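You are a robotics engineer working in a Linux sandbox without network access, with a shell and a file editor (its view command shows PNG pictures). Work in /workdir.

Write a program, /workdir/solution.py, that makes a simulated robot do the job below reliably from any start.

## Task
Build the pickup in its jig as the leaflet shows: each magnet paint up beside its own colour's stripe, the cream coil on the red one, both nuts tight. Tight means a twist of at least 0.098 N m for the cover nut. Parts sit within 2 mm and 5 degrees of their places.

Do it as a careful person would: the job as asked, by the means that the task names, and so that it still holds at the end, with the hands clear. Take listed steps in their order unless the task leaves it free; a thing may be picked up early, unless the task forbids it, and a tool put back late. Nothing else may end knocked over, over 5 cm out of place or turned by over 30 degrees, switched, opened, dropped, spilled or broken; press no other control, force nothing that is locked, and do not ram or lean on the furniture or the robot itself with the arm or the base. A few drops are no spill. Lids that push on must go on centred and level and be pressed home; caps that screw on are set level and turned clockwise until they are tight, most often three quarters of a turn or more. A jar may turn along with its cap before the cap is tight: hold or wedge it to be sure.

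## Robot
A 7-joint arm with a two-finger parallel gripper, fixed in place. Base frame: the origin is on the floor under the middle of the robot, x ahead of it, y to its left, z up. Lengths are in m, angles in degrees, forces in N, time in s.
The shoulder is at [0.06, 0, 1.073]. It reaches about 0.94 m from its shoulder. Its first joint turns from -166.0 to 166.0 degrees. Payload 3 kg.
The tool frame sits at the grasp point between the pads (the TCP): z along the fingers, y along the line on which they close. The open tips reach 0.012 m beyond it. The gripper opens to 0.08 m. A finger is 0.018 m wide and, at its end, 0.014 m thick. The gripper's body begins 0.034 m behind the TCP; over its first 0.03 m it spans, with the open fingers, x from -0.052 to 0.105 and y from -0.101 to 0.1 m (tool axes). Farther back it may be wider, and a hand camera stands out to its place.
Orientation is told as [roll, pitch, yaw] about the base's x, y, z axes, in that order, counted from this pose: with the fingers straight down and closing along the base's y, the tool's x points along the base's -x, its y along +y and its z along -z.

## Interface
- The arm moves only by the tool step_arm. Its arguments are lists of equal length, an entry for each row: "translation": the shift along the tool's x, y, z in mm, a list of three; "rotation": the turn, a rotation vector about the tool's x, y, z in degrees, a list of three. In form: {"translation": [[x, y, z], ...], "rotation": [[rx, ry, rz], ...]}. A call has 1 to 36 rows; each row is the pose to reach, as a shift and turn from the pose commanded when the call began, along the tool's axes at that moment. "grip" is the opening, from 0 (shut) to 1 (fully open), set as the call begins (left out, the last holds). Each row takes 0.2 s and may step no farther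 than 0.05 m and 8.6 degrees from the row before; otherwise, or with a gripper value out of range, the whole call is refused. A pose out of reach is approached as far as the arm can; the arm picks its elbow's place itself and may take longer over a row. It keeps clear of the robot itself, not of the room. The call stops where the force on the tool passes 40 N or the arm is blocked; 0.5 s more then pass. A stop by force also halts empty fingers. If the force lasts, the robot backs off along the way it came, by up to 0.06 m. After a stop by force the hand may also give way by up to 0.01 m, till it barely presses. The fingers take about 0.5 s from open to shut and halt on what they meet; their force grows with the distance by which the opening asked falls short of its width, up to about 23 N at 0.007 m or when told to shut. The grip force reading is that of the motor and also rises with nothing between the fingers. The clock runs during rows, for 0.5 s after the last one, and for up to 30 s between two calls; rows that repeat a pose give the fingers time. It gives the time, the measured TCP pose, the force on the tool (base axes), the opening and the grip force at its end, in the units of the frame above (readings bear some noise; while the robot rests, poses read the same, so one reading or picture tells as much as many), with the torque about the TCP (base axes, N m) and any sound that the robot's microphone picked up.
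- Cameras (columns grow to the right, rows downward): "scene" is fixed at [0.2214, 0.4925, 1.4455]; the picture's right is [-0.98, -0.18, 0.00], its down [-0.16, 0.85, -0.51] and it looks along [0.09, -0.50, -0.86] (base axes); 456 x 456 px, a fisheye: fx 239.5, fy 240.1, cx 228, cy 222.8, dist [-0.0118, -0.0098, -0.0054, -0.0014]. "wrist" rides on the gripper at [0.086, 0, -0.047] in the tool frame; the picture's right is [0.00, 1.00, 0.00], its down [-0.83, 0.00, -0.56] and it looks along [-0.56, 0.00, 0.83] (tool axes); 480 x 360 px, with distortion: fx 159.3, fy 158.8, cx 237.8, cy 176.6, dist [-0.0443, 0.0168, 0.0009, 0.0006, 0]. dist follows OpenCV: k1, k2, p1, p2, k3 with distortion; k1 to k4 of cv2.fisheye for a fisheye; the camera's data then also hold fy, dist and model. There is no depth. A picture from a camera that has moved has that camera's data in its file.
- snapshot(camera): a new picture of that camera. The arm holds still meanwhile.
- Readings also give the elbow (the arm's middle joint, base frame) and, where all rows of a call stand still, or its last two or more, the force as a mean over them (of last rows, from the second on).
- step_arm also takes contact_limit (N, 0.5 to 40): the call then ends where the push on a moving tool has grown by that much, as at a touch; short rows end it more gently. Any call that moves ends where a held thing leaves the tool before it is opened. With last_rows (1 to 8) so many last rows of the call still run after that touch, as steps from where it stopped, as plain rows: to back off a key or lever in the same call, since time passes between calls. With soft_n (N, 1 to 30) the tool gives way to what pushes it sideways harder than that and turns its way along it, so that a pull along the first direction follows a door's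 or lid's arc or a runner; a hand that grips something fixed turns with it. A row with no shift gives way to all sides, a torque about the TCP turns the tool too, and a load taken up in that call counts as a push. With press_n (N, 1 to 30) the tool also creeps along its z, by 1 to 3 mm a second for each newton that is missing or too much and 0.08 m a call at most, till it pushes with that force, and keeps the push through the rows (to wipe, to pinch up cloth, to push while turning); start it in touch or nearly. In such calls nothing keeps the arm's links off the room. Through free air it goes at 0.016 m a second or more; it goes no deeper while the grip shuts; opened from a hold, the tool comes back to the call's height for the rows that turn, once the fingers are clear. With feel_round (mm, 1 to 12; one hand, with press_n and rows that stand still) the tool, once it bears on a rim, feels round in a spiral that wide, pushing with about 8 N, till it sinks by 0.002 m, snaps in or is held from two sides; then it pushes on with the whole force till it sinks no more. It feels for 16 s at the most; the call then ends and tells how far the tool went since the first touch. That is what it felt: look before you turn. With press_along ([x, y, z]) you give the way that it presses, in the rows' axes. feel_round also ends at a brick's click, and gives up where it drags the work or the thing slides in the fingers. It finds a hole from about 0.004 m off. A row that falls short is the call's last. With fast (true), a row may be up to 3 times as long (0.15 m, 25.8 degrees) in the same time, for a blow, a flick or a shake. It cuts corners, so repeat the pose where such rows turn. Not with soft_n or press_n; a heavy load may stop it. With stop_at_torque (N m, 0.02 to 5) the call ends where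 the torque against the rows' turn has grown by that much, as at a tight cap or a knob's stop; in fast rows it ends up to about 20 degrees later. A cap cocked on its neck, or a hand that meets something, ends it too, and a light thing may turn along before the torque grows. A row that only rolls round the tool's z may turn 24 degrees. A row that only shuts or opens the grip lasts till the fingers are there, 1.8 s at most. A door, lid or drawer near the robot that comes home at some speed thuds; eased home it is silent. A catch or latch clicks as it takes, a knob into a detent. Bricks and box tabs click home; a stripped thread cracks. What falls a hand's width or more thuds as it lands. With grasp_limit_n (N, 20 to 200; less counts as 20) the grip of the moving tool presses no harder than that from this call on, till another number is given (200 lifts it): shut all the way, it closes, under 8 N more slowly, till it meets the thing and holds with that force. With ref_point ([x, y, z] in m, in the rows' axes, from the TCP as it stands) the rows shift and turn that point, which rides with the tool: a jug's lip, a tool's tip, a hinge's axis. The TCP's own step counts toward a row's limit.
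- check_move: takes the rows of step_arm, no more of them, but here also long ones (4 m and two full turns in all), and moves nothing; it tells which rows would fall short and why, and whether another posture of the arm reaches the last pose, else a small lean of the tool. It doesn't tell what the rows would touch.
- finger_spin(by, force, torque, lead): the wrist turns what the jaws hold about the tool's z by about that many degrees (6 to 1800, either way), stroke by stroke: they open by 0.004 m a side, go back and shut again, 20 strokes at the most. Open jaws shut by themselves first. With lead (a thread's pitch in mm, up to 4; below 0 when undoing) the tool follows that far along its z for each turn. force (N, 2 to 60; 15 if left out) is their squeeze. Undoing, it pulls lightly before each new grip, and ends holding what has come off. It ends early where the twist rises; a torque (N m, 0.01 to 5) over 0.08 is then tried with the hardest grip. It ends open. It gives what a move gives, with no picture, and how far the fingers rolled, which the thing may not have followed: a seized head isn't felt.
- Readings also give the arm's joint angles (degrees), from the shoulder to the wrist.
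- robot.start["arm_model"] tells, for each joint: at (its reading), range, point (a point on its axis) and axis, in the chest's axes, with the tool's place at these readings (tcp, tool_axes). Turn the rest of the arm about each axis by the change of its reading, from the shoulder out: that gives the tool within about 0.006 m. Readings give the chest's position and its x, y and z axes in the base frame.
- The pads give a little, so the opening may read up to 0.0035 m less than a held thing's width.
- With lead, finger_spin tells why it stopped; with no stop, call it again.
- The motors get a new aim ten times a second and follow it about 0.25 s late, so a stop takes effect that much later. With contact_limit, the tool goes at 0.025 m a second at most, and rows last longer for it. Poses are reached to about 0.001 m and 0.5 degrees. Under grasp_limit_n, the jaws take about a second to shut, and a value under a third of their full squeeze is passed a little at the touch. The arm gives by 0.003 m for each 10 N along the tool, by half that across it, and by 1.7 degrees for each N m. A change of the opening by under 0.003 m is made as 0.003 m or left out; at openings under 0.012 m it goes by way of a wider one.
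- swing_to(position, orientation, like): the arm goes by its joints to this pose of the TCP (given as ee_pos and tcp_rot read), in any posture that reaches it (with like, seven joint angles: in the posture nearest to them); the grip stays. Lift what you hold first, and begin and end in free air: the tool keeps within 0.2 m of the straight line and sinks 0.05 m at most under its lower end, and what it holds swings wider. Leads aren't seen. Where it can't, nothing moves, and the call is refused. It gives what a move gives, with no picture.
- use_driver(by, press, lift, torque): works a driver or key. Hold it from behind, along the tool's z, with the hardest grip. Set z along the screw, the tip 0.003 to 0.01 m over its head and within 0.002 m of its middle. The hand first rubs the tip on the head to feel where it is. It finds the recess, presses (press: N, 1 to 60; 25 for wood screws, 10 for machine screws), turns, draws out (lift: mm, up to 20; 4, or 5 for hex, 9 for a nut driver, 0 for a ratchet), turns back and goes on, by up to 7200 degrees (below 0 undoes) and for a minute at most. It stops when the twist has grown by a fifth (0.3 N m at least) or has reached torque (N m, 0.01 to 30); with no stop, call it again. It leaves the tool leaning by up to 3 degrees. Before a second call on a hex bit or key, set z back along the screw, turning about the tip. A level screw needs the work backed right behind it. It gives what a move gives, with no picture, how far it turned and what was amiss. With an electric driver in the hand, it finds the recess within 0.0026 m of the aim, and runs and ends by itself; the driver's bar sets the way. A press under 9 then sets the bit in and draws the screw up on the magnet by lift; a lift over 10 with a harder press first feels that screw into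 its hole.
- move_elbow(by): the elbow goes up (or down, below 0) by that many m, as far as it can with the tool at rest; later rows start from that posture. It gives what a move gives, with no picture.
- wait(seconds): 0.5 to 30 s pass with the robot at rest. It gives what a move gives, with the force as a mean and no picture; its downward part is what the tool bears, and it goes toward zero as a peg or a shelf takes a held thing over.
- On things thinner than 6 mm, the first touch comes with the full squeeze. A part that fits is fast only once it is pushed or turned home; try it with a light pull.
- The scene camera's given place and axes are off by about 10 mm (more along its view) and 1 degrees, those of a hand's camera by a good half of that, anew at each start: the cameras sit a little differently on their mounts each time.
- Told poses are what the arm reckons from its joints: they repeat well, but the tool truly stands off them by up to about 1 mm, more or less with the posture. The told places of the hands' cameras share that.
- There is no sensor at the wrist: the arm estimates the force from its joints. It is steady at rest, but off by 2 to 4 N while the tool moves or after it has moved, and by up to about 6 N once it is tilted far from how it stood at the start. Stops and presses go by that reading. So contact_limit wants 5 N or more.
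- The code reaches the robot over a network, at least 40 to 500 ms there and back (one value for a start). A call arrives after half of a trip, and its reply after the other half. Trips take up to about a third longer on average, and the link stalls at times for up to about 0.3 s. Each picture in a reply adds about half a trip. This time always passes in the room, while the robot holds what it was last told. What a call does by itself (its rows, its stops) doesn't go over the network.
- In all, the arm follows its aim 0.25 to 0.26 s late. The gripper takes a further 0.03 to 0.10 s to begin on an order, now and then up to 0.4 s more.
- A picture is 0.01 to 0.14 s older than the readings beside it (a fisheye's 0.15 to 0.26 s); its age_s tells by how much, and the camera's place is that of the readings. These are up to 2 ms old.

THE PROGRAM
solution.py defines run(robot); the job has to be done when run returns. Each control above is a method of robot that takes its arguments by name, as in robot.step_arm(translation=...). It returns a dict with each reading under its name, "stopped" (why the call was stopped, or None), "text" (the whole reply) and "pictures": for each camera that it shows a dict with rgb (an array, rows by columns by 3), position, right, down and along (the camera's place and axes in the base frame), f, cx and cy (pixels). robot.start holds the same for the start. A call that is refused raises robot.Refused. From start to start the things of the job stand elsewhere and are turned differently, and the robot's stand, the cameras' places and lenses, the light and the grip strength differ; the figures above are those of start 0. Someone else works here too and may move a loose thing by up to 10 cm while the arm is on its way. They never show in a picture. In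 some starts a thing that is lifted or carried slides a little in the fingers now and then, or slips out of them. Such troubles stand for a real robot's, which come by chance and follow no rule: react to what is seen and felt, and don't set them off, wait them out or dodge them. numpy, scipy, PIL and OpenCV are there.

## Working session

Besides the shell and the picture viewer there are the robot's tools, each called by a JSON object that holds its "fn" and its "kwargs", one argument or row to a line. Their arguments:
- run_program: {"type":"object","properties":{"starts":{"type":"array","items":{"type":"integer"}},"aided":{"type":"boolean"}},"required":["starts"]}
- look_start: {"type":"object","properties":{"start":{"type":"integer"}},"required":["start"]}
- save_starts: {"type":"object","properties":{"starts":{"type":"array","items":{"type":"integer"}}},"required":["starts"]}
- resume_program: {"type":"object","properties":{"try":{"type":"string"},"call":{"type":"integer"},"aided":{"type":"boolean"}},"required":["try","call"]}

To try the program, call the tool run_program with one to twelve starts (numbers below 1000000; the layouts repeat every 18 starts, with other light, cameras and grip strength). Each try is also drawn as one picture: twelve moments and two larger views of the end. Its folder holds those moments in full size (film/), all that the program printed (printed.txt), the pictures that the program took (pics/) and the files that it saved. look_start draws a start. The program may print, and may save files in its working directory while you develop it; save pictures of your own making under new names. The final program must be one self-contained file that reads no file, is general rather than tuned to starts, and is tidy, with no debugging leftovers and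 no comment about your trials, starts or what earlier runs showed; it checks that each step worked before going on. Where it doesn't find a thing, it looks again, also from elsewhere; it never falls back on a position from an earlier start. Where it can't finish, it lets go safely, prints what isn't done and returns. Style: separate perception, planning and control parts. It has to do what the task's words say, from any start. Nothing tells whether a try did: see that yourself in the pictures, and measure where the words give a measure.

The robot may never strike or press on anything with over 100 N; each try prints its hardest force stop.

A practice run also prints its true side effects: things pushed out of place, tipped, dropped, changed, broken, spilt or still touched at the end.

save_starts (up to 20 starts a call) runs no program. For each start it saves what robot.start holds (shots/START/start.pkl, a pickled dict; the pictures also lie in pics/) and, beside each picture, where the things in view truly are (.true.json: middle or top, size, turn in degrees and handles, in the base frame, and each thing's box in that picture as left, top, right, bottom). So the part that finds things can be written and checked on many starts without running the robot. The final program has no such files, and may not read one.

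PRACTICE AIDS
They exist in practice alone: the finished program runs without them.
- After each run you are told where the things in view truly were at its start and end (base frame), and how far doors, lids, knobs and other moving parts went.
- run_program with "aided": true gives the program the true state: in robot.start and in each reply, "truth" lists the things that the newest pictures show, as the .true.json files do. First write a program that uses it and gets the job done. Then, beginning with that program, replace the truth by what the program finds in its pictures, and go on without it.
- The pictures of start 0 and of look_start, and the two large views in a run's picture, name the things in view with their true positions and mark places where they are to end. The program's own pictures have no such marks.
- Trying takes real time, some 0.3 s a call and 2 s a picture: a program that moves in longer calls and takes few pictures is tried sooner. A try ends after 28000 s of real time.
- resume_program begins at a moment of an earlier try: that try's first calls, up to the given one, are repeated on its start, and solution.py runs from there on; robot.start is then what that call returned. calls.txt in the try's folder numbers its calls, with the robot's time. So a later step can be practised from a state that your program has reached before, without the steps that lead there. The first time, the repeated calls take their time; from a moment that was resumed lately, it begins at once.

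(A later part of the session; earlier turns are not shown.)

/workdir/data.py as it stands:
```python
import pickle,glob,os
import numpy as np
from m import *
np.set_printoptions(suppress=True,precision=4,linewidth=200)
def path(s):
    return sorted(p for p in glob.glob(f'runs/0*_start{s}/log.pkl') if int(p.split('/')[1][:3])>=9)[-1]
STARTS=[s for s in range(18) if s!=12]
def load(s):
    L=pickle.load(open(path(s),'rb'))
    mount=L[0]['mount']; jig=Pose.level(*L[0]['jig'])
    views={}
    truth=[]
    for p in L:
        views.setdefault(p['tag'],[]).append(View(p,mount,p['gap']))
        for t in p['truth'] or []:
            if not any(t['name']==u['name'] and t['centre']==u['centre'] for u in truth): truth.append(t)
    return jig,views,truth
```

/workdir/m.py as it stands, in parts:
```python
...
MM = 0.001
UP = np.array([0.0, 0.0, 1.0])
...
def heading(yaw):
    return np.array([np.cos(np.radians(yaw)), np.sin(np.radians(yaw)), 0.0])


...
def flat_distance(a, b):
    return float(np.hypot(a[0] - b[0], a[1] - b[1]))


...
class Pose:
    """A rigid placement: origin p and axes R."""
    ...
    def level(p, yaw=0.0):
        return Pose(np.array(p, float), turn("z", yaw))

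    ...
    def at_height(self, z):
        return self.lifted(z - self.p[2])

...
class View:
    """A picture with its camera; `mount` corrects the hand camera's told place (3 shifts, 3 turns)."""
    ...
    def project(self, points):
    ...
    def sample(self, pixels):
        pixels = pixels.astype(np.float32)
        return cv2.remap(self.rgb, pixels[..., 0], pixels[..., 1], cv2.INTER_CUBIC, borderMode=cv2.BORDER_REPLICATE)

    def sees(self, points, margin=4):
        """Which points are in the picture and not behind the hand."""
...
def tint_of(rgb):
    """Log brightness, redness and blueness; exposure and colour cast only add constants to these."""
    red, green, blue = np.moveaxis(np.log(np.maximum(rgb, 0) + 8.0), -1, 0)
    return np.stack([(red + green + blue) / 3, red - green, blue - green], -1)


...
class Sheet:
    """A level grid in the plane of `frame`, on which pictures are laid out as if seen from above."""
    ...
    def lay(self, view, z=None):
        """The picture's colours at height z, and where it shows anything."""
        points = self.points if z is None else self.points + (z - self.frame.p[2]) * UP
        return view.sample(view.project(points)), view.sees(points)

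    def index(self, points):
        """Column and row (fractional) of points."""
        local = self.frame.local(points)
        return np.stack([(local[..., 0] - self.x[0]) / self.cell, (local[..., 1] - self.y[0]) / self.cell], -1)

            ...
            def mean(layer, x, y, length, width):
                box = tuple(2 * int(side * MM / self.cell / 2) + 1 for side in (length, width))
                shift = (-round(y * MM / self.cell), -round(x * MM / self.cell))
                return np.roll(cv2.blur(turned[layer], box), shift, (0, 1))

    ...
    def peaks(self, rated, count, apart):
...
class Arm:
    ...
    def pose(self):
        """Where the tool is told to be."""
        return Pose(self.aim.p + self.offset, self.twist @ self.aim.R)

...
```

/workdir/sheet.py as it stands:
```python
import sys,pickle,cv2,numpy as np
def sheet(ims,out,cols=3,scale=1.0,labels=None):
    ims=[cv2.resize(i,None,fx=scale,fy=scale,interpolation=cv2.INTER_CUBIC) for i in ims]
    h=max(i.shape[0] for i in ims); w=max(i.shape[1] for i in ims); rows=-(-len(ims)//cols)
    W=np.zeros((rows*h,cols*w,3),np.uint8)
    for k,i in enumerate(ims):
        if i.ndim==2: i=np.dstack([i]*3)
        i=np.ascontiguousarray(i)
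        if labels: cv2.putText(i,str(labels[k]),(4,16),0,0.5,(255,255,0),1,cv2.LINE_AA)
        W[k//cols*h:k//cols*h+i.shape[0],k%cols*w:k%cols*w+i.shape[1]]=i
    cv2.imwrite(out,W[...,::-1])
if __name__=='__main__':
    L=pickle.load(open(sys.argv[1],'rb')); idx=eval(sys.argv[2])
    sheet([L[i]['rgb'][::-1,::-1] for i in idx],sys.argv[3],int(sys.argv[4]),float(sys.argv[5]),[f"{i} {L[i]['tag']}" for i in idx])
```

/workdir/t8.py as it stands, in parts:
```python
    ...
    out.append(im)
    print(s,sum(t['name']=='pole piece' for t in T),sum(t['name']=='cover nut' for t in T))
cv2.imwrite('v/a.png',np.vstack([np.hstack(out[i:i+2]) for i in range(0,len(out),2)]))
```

View /workdir/v/a.png

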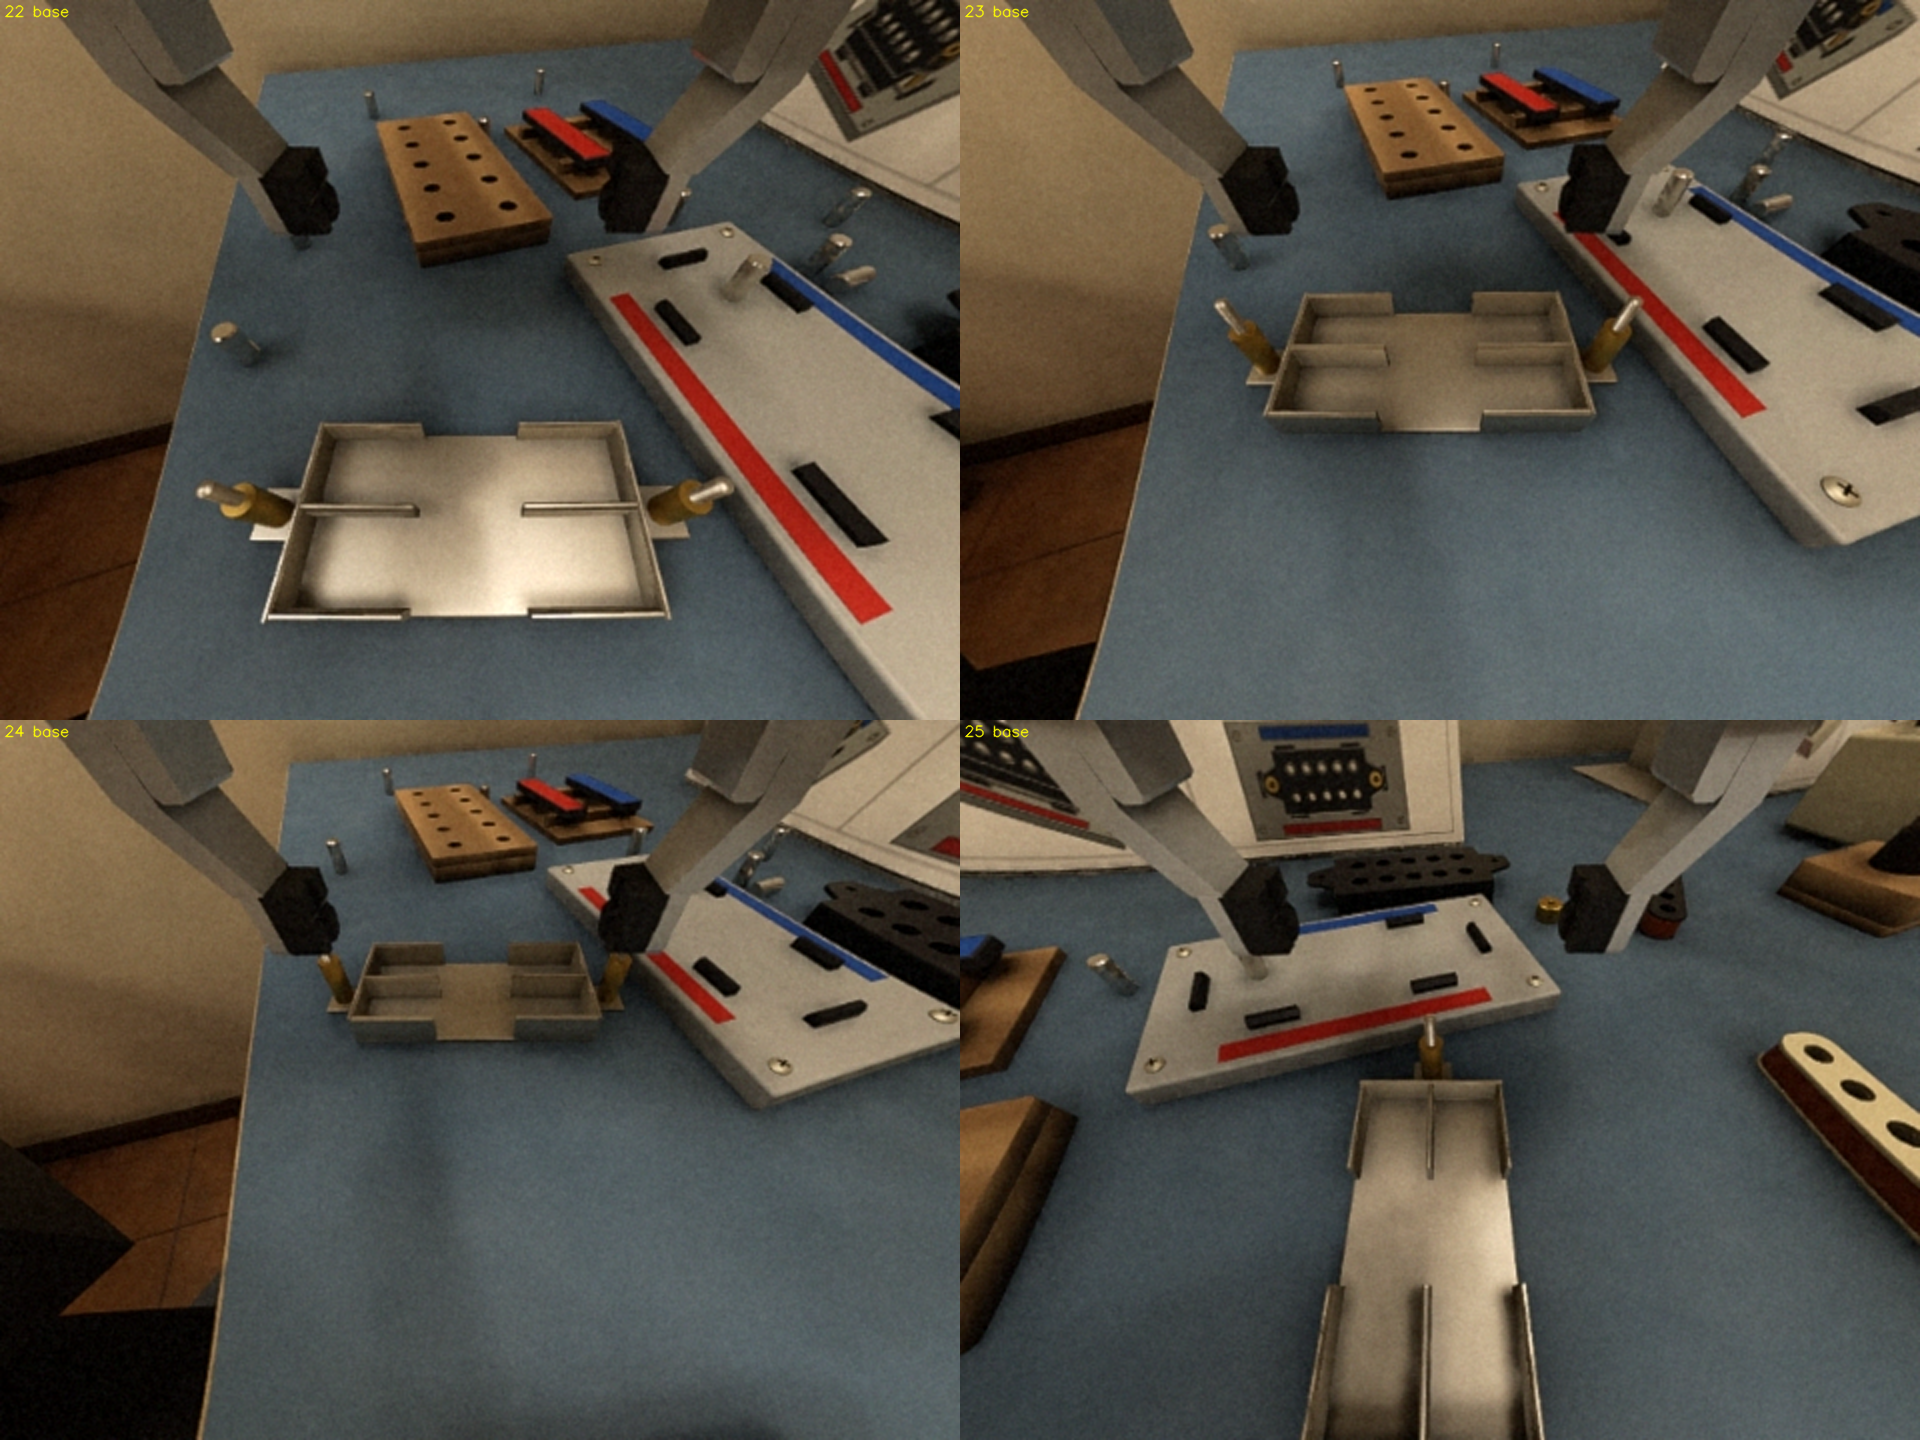

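```bash
cd /workdir && cat > crop.py <<'EOF'
from data import *
from sheet import sheet
def crop(v,p,half=40,k=5):
    c=np.round(v.project(np.array(p))).astype(int)
    im=cv2.copyMakeBorder(v.rgb.astype(np.uint8),200,200,200,200,0)
    c=np.clip(c,-100,[580,460])
    x=im[c[1]+200-half:c[1]+200+half,c[0]+200-half:c[0]+200+half]
    return cv2.resize(x,None,fx=k,fy=k,interpolation=cv2.INTER_CUBIC)[::-1,::-1]
def load4():
    L=pickle.load(open('runs/004_start1/log.pkl','rb'))
    mount=np.r_[np.array([-4.95,-5.4,3.5])*MM,np.radians([-0.24,0.35,0.2])]
    return [View(p,mount,p.get('gap',0.08)) for p in L],L
if __name__=='__main__':
    V,L=load4()
    ims=[]
    for i,p in ((52,[0.467,0.399,0.745]),(53,[0.467,0.399,0.745]),(54,[0.38,0.563,0.747]),(55,[0.38,0.563,0.747]),(56,[0.292,0.581,0.75]),(57,[0.292,0.581,0.75]),(3,[0.325,0.508,0.762]),(5,[0.325,0.508,0.762])):
        ims.append(crop(V[i],p))
    for i,p in ((28,[0.36,0.245,0.75]),(31,[0.36,0.245,0.75]),(34,[0.523,0.336,0.75]),(37,[0.523,0.336,0.75]),(40,[0.458,0.498,0.75]),(43,[0.458,0.498,0.75]),(46,[0.22,0.652,0.75]),(49,[0.22,0.652,0.75])):
        ims.append(crop(V[i],p,100,2))
    sheet(ims,'v/a.png',4)
EOF
python3 crop.py
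```

```text
(no output)
```

View /workdir/v/a.png

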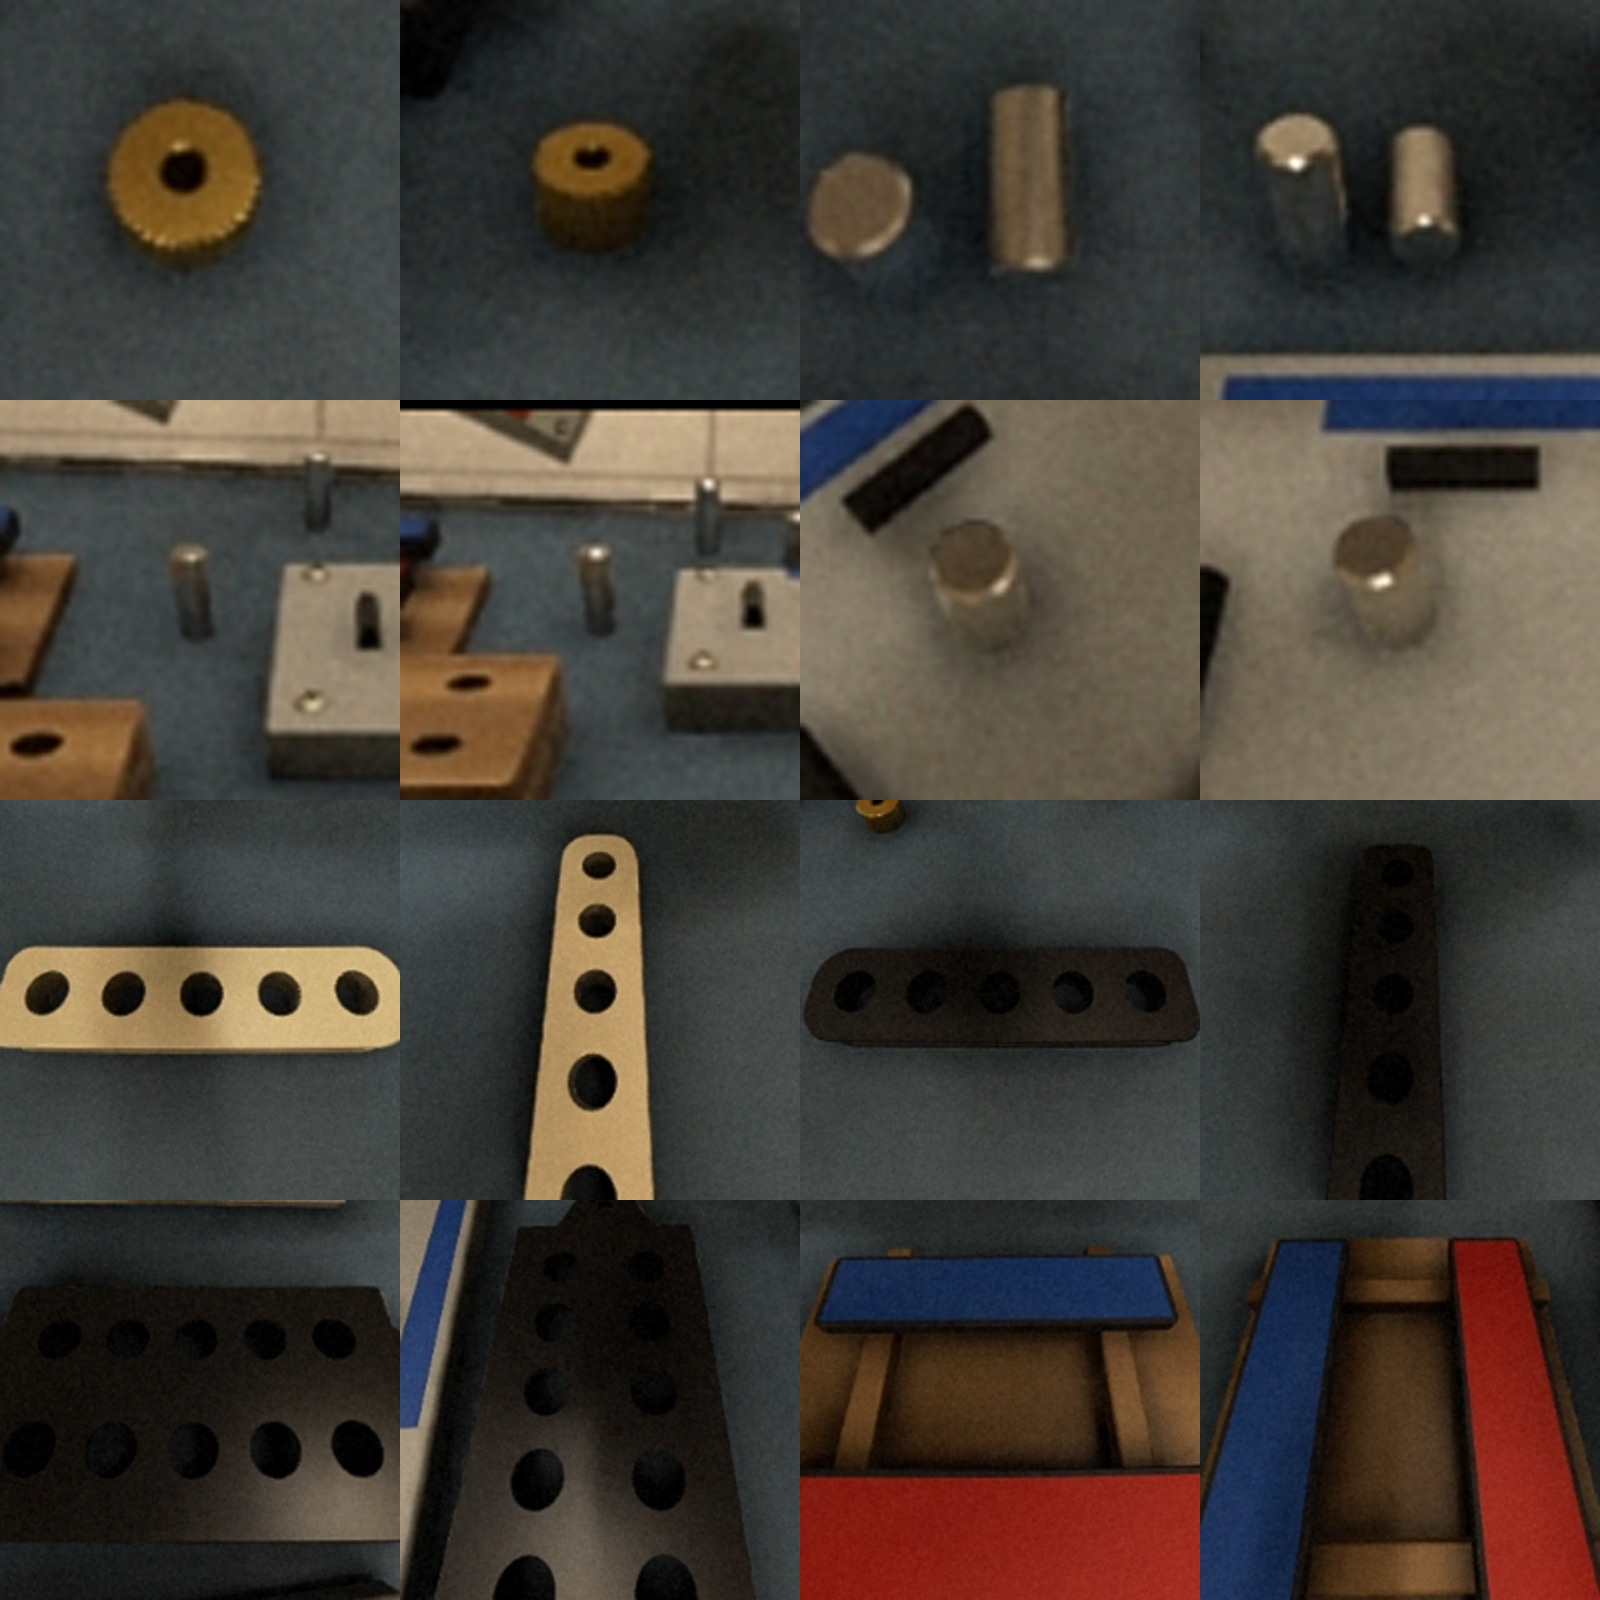

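```bash
cd /workdir && cat > t9.py <<'EOF'
from data import *
def mosaic(sh,views,z):
    acc=0;W=0
    for v in views:
        c,seen=sh.lay(v,z)
        d=np.linalg.norm(sh.points-v.camera.p,axis=-1)
        t=tint_of(c)
        near=t[seen&(d<0.33)]
        cool=near[:,2]-near[:,1]
        ref=np.median(near[cool>np.quantile(cool,0.6)],0)
        w=seen*(0.2/d)**10
        acc=acc+(t-ref)*w[...,None];W=W+w
    return acc/(W[...,None]+1e-12)
S={}
for s in STARTS:
    jig,V,T=load(s)
    sh=Sheet((jig@Pose.level([-0.05,0,0])).at_height(0.754),0.47,0.30,2*MM)
    m=mosaic(sh,V['survey'],0.754)
    def at(pose,pts):
        i=np.round(sh.index(pose.at(np.array(pts)*MM))).astype(int); return m[i[:,1],i[:,0]].mean(0)
    off={'baseplate':[(25,12,0),(-25,12,0),(25,-12,0),(-25,-12,0),(0,0,0)],'cream coil':[(9,8,0),(-9,-8,0),(27,8,0)],'black coil':[(9,8,0),(-9,-8,0),(27,8,0)],'pickup cover':[(9,0,0),(-27,0,0)],'red magnet':[(0,0,0)],'blue magnet':[(0,0,0)],'pole holder':[(0,0,0),(50,0,0)],'magnet rest':[(0,0,0),(48,0,0)],'cover nut':[(4,0,0),(-4,0,0)],'valve holder':[(-25,25,0)]}
    for t in T:
        if t['name'] in off: S.setdefault(t['name'],[]).append(at(Pose.level(t['centre'],t['yaw']),off[t['name']]))
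    S.setdefault('jig',[]).append(at(jig,[(80,20,0),(-80,20,0)]))
    S.setdefault('leaflet',[]).append(at(jig,[(-20,250,0)]))
    for p in ((-420,100),(-350,200),(-400,-200),(280,-200),(130,100),(-120,30)): S.setdefault('table',[]).append(at(jig,[(*p,0)]))
for k,v in S.items():
    v=np.array(v); v=np.c_[v,v[:,1]-v[:,2]]
    print(f'{k:14s}',*[np.quantile(v[:,i],[0,.1,.5,.9,1]).round(2) for i in range(4)])
EOF
python3 t9.py
```

```text
baseplate      [-0.    0.18  0.39  0.7   0.8 ] [0.2  0.22 0.26 0.27 0.29] [-0.34 -0.3  -0.27 -0.23 -0.2 ] [0.4  0.45 0.53 0.58 0.63]
red magnet     [-0.52 -0.48 -0.37 -0.29 -0.23] [1.47 1.49 1.54 1.62 1.68] [-0.41 -0.39 -0.37 -0.32 -0.3 ] [1.83 1.85 1.91 1.99 2.04]
cream coil     [0.51 0.58 0.71 0.81 0.86] [0.24 0.24 0.27 0.29 0.31] [-0.41 -0.39 -0.36 -0.34 -0.29] [0.53 0.58 0.61 0.67 0.72]
blue magnet    [-0.51 -0.46 -0.26 -0.18 -0.11] [-0.44 -0.43 -0.39 -0.35 -0.33] [0.48 0.49 0.51 0.53 0.54] [-0.96 -0.95 -0.88 -0.86 -0.83]
black coil     [-1.   -0.95 -0.83 -0.56 -0.44] [0.19 0.22 0.23 0.26 0.28] [-0.24 -0.22 -0.19 -0.17 -0.16] [0.36 0.4  0.43 0.46 0.46]
pickup cover   [-1.01 -0.92 -0.57 -0.43 -0.41] [0.22 0.22 0.23 0.26 0.29] [-0.27 -0.22 -0.19 -0.17 -0.15] [0.38 0.4  0.43 0.49 0.51]
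cover nut      [-0.91 -0.48 -0.12  0.27  0.57] [0.24 0.39 0.45 0.49 0.6 ] [-1.25 -0.99 -0.85 -0.69 -0.38] [0.83 1.08 1.31 1.48 1.75]
magnet rest    [-0.42 -0.26 -0.09 -0.02  0.  ] [0.44 0.45 0.47 0.48 0.49] [-0.63 -0.62 -0.58 -0.55 -0.52] [0.96 1.01 1.05 1.1  1.12]
pole holder    [-0.12 -0.07  0.04  0.13  0.2 ] [0.44 0.46 0.47 0.49 0.5 ] [-0.62 -0.58 -0.55 -0.52 -0.5 ] [0.96 0.97 1.02 1.07 1.12]
valve holder   [0.15 0.16 0.21 0.28 0.32] [0.43 0.44 0.44 0.46 0.47] [-0.54 -0.53 -0.52 -0.5  -0.49] [0.93 0.94 0.96 0.98 0.99]
jig            [0.56 0.58 0.63 0.69 0.72] [0.2  0.2  0.2  0.22 0.23] [-0.2  -0.2  -0.19 -0.19 -0.18] [0.38 0.39 0.4  0.42 0.43]
leaflet        [-0.81 -0.69  0.21  0.77  0.87] [0.21 0.23 0.25 0.32 0.41] [-0.32 -0.26 -0.24 -0.22 -0.2 ] [0.43 0.46 0.5  0.58 0.67]
table          [-0.92 -0.17 -0.05  0.06  0.29] [-0.04 -0.    0.02  0.04  0.28] [-0.24 -0.05 -0.02  0.    0.02] [-0.06 -0.    0.03  0.09  0.52]
```

```bash
cd /workdir && cat > t10.py <<'EOF'
from data import *
import time,sys
def discs(sh,views,z):
    acc=0;W=0
    for v in views:
        c,seen=sh.lay(v,z)
        d=np.linalg.norm(sh.points-v.camera.p,axis=-1)
        t=cv2.GaussianBlur(tint_of(c),(0,0),0.8)
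        sc=0
        for a in np.arange(12)*30:
            n=heading(a)[:2]
            def sft(r): return cv2.warpAffine(t,np.float32([[1,0,-n[0]*r],[0,1,-n[1]*r]]),t.shape[1::-1])
            D=sft(2.8)-sft(6.6)
            sc=sc+np.minimum(np.sqrt((D*D)@np.float32([1,2,2])),CAP)/CAP/12
        seen=cv2.erode(seen.astype(np.uint8),np.ones((15,15)))
        w=seen*(0.2/d)**4*(d<0.33)
        acc=acc+sc*w;W=W+w
    return acc/(W+0.05)
CAP=0.3
for s in STARTS:
    t0=time.time()
    jig,V,T=load(s)
    poles=np.array([t['centre'] for t in T if t['name']=='pole piece' and t['tilt']<10])
    sh=Sheet(jig.at_height(0.772),0.11,0.07,1*MM)
    r=discs(sh,V['cal']+V['survey'],0.772)
    on=poles[poles[:,2]>0.761]
    out=[]
    for val,spot in sh.peaks(r,5,0.012):
        p=sh.points[spot]; e=min([flat_distance(p,q) for q in on]+[1])
        out.append(f'{val:.2f}'+(f'({e*1000:.0f})' if e<0.005 else ''))
    print(s,len(on),out,round(time.time()-t0,1))
EOF
python3 t10.py
```

```text
0 1 ['0.86', '0.85', '0.84', '0.84(2)', '0.84'] 0.8
1 1 ['0.94', '0.88', '0.87', '0.87', '0.86'] 0.8
2 2 ['0.95(3)', '0.82', '0.81', '0.81', '0.79'] 0.7
3 1 ['0.86', '0.84(0)', '0.84', '0.82', '0.80'] 0.7
4 3 ['0.85', '0.84', '0.84', '0.83', '0.82'] 0.7
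5 1 ['0.87(2)', '0.86', '0.86', '0.84', '0.84'] 0.7
6 2 ['0.93(0)', '0.87(2)', '0.85', '0.84', '0.84'] 0.7
7 2 ['0.92(2)', '0.88', '0.86', '0.85', '0.84'] 0.7
8 0 ['0.90', '0.86', '0.85', '0.85', '0.83'] 0.7
9 3 ['0.98(2)', '0.86', '0.84', '0.84', '0.84'] 0.7
10 1 ['1.00(2)', '0.84', '0.84', '0.84', '0.84'] 0.7
11 0 ['0.86', '0.84', '0.84', '0.84', '0.82'] 0.7
13 1 ['0.97(1)', '0.86', '0.86', '0.85', '0.80'] 0.7
14 1 ['0.91(1)', '0.85', '0.84', '0.84', '0.83'] 0.7
15 2 ['0.96(2)', '0.86', '0.86', '0.85', '0.85'] 0.7
16 0 ['0.86', '0.84', '0.84', '0.83', '0.79'] 0.5
17 0 ['0.85', '0.84', '0.84', '0.82', '0.80'] 0.5
```

```bash
cd /workdir && cat > t11.py <<'EOF'
from data import *
from sheet import sheet
ims=[]
for s in (0,2,4,9,10,15):
    jig,V,T=load(s)
    sh=Sheet(jig.at_height(0.772),0.11,0.07,1*MM)
    st=[]
    for v in V['cal']:
        c,seen=sh.lay(v,0.772)
        c0,s0=Sheet(jig,0.06,0.02,2*MM).lay(v)
        ref=np.median(tint_of(c0)[s0],0)
        t=tint_of(c)-ref; t[~seen]=np.nan; st.append(t)
    st=np.array(st); m=np.nanmedian(st,0)
    g=lambda x,a,b:(np.clip((np.nan_to_num(x)-a)/(b-a),0,1)*255).astype(np.uint8)[::-1]
    ims+=[g(m[...,0],-0.8,0.4),g(m[...,1]-m[...,2],-0.2,0.4),np.clip(sh.lay(V['cal'][0])[0],0,255).astype(np.uint8)[::-1],np.clip(sh.lay(V['cal'][4])[0],0,255).astype(np.uint8)[::-1]]
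sheet(ims,'v/a.png',4,2)
EOF
python3 t11.py 2>/dev/null
```

```text
(no output)
```

View /workdir/v/a.png

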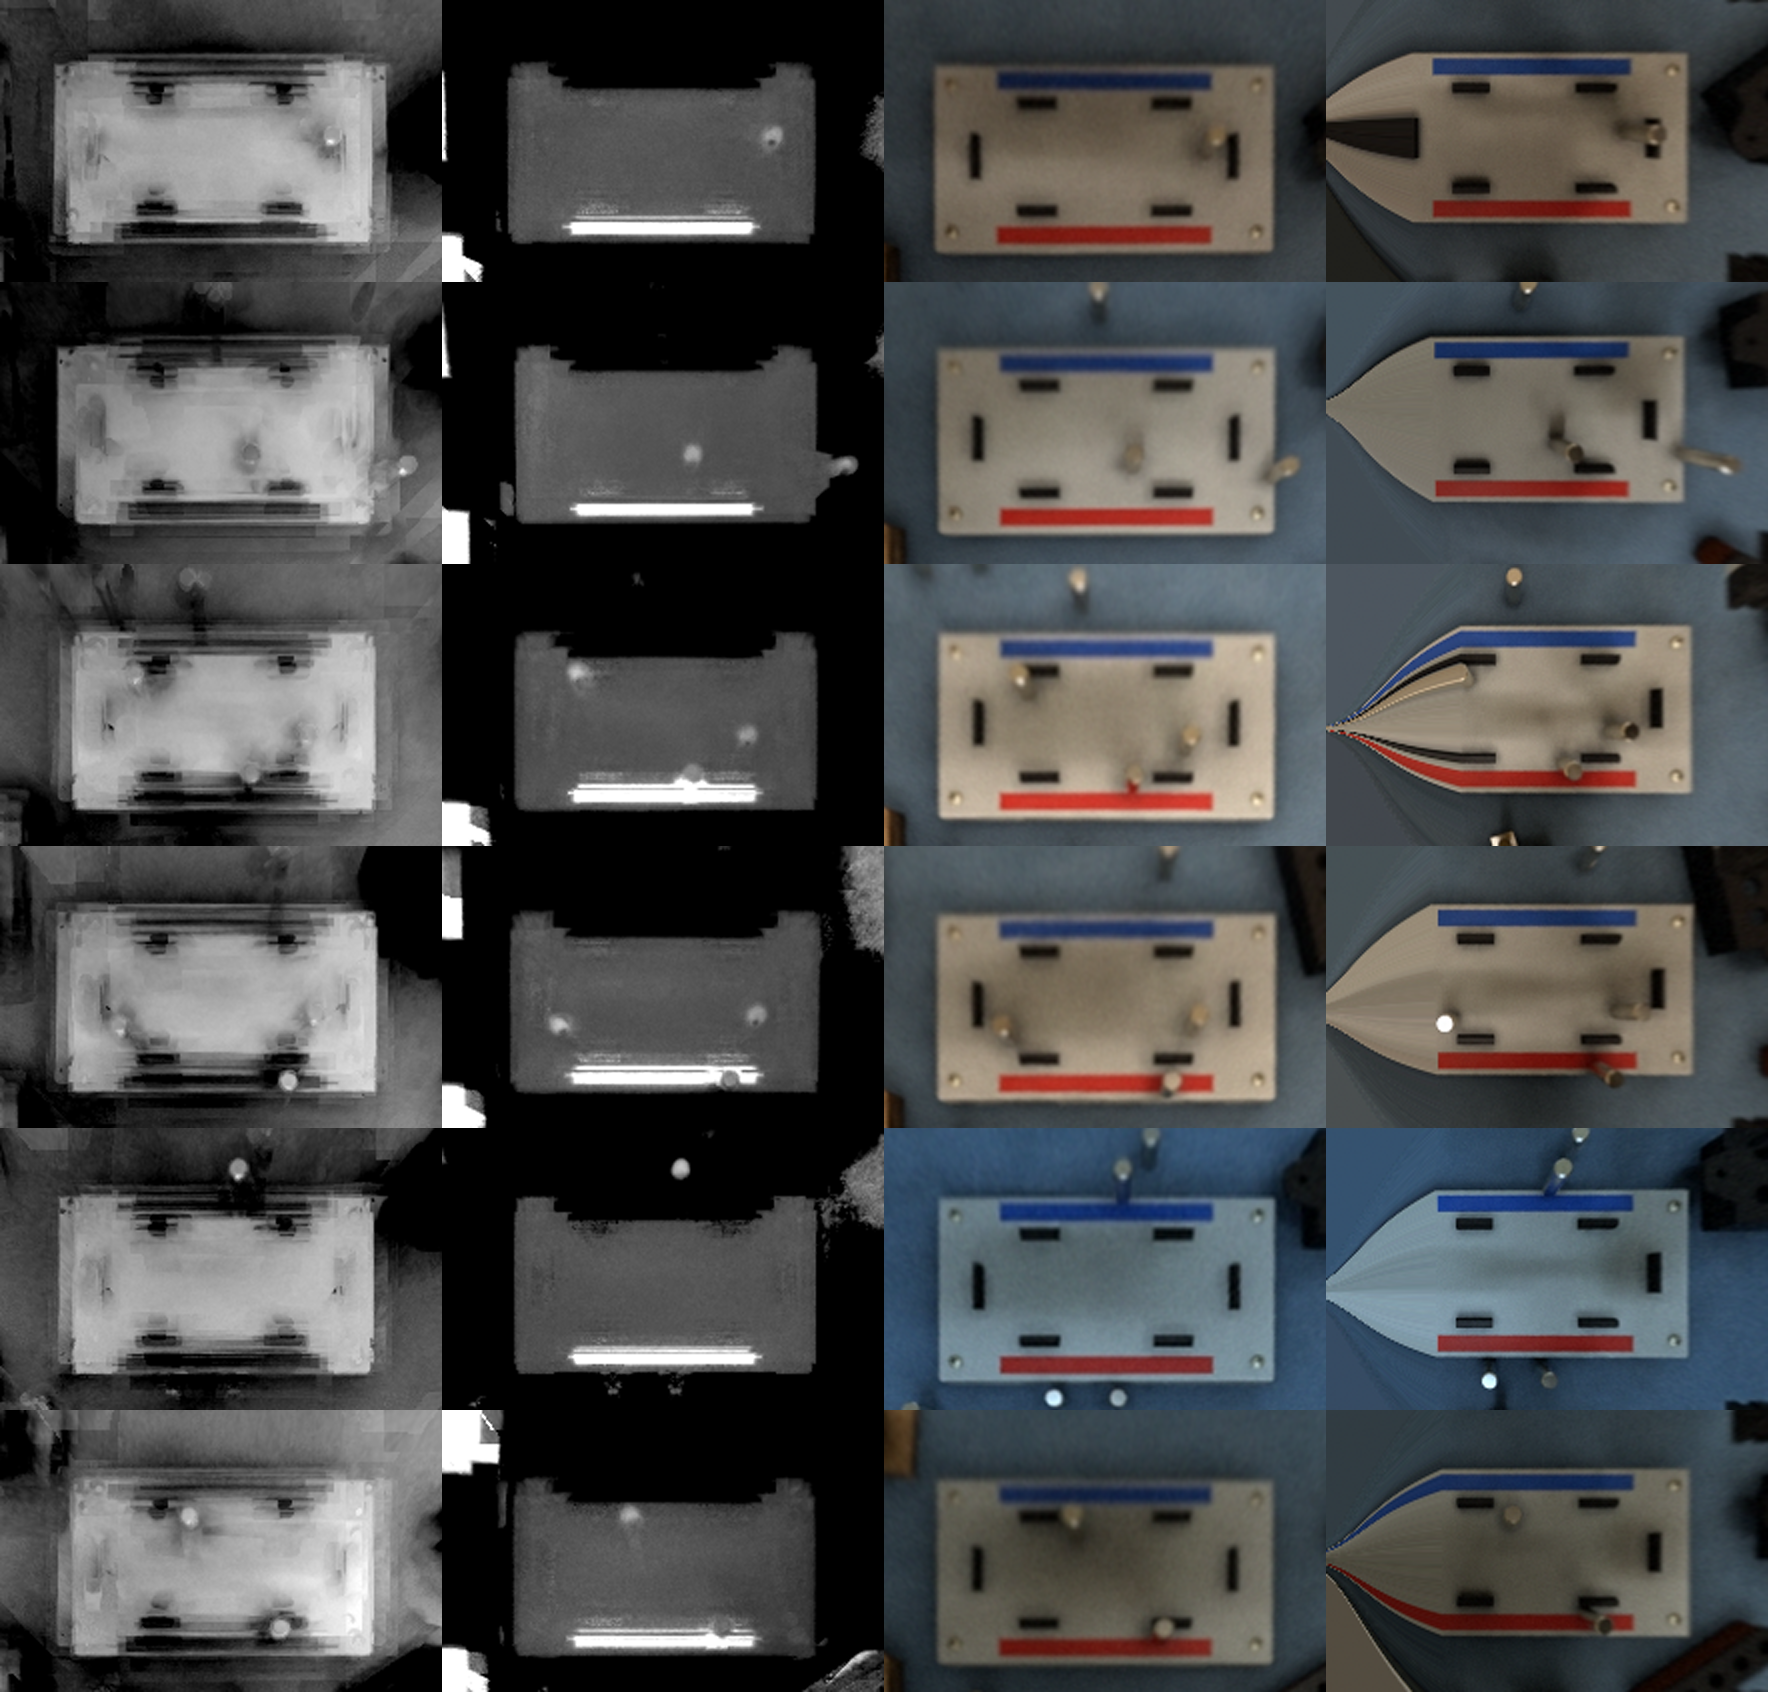

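```bash
cd /workdir && cat > t12.py <<'EOF'
from data import *
def tref(v):
    mid=v.camera.p+v.camera.R[:,2]*0.1
    sh=Sheet(Pose.level([mid[0],mid[1],0.74]),0.25,0.25,5*MM)
    c,seen=sh.lay(v); near=tint_of(c)[seen]
    cool=near[:,2]-near[:,1]
    return np.median(near[cool>np.quantile(cool,0.7)],0)
for s in STARTS:
    jig,V,T=load(s)
    X=[];Y=[];J=[]
    for v in V['survey']+V['cal']:
        ref=tref(v)
        c0,s0=Sheet(jig,0.06,0.02,2*MM).lay(v)
        if s0.mean()>0.8 and flat_distance(v.camera.p,jig.p)<0.2: J.append(np.median(tint_of(c0)[s0],0)-ref)
        for t in T:
            if t['name']!='pole piece': continue
            p=np.array(t['centre'])+(0.01 if t['tilt']<10 else 0.004)*UP
            if not v.sees(p) or np.linalg.norm(p-v.camera.p)>0.25: continue
            c=v.sample(v.project(p)[None,None])[0,0]
            if c.max()<235: (X if t['tilt']<10 else Y).append(tint_of(c)-ref)
    X=np.array(X);J=np.array(J)
    print(s,len(X),*[np.quantile(X[:,i],[.05,.25,.5,.75,.95]).round(2) for i in range(3)],'jig',J.mean(0).round(2),J.std(0).round(2), np.median(Y,0).round(2) if Y else '')
EOF
python3 t12.py
```

```text
0 21 [-0.15  0.21  0.48  0.57  0.97] [0.21 0.23 0.26 0.3  0.34] [-0.43 -0.35 -0.29 -0.23 -0.2 ] jig [ 0.53  0.21 -0.21] [0.22 0.01 0.02] 
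1 40 [0.07 0.17 0.27 0.37 0.51] [0.25 0.28 0.29 0.32 0.34] [-0.45 -0.41 -0.34 -0.31 -0.24] jig [ 0.48  0.21 -0.2 ] [0.2  0.01 0.02] [ 0.39  0.28 -0.32]
2 47 [-0.07  0.16  0.33  0.41  0.62] [0.22 0.24 0.27 0.3  0.33] [-0.39 -0.36 -0.3  -0.25 -0.2 ] jig [ 0.47  0.2  -0.2 ] [0.17 0.01 0.01] 
3 47 [0.01 0.2  0.37 0.47 0.9 ] [0.22 0.27 0.29 0.31 0.33] [-0.42 -0.39 -0.34 -0.29 -0.2 ] jig [ 0.51  0.21 -0.21] [0.11 0.   0.01] [ 0.29  0.29 -0.33]
4 59 [-0.2   0.19  0.27  0.33  0.44] [0.18 0.25 0.27 0.29 0.31] [-0.39 -0.35 -0.31 -0.26 -0.2 ] jig [ 0.4   0.21 -0.21] [0.13 0.   0.01] 
5 45 [0.02 0.25 0.39 0.5  0.7 ] [0.24 0.25 0.29 0.31 0.34] [-0.42 -0.39 -0.33 -0.27 -0.24] jig [ 0.5   0.22 -0.21] [0.16 0.01 0.02] 
6 63 [-0.11  0.21  0.34  0.48  0.58] [0.23 0.26 0.28 0.3  0.34] [-0.43 -0.38 -0.31 -0.26 -0.21] jig [ 0.31  0.23 -0.23] [0.21 0.01 0.03] 
7 51 [-0.02  0.19  0.31  0.42  0.87] [0.22 0.26 0.3  0.32 0.34] [-0.43 -0.41 -0.37 -0.29 -0.21] jig [ 0.31  0.22 -0.22] [0.15 0.01 0.01] [ 0.24  0.3  -0.36]
8 39 [-0.03  0.24  0.34  0.55  0.71] [0.22 0.24 0.28 0.3  0.34] [-0.4  -0.35 -0.3  -0.27 -0.22] jig [ 0.41  0.22 -0.22] [0.17 0.01 0.02] 
9 54 [-0.04  0.14  0.31  0.41  0.77] [0.19 0.23 0.27 0.28 0.32] [-0.41 -0.36 -0.3  -0.23 -0.18] jig [ 0.45  0.21 -0.21] [0.16 0.   0.01] 
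10 58 [-0.08  0.29  0.39  0.5   0.92] [0.25 0.27 0.3  0.32 0.35] [-0.41 -0.38 -0.33 -0.26 -0.2 ] jig [ 0.48  0.23 -0.22] [0.12 0.01 0.01] [ 0.15  0.27 -0.24]
11 28 [0.19 0.27 0.37 0.43 0.55] [0.22 0.25 0.27 0.29 0.31] [-0.39 -0.35 -0.31 -0.26 -0.21] jig [ 0.44  0.21 -0.21] [0.13 0.01 0.01] [ 0.29  0.3  -0.33]
13 39 [0.02 0.21 0.34 0.48 0.7 ] [0.22 0.25 0.28 0.29 0.31] [-0.42 -0.37 -0.33 -0.27 -0.22] jig [ 0.44  0.21 -0.22] [0.23 0.01 0.03] 
14 47 [-0.16  0.07  0.25  0.35  0.75] [0.21 0.25 0.27 0.29 0.33] [-0.39 -0.35 -0.31 -0.28 -0.21] jig [ 0.46  0.21 -0.21] [0.17 0.01 0.02] 
15 41 [-0.22  0.11  0.24  0.39  0.93] [0.22 0.28 0.3  0.32 0.33] [-0.43 -0.4  -0.36 -0.29 -0.21] jig [ 0.28  0.23 -0.24] [0.23 0.01 0.02] 
16 40 [-0.21  0.28  0.45  0.51  0.66] [0.22 0.25 0.27 0.3  0.32] [-0.39 -0.36 -0.3  -0.26 -0.22] jig [ 0.53  0.21 -0.21] [0.15 0.01 0.02] [ 0.37  0.3  -0.38]
17 41 [0.06 0.2  0.28 0.4  0.54] [0.24 0.26 0.3  0.31 0.34] [-0.43 -0.4  -0.37 -0.28 -0.25] jig [ 0.29  0.23 -0.24] [0.17 0.01 0.02] [ 0.59  0.25 -0.24]
```

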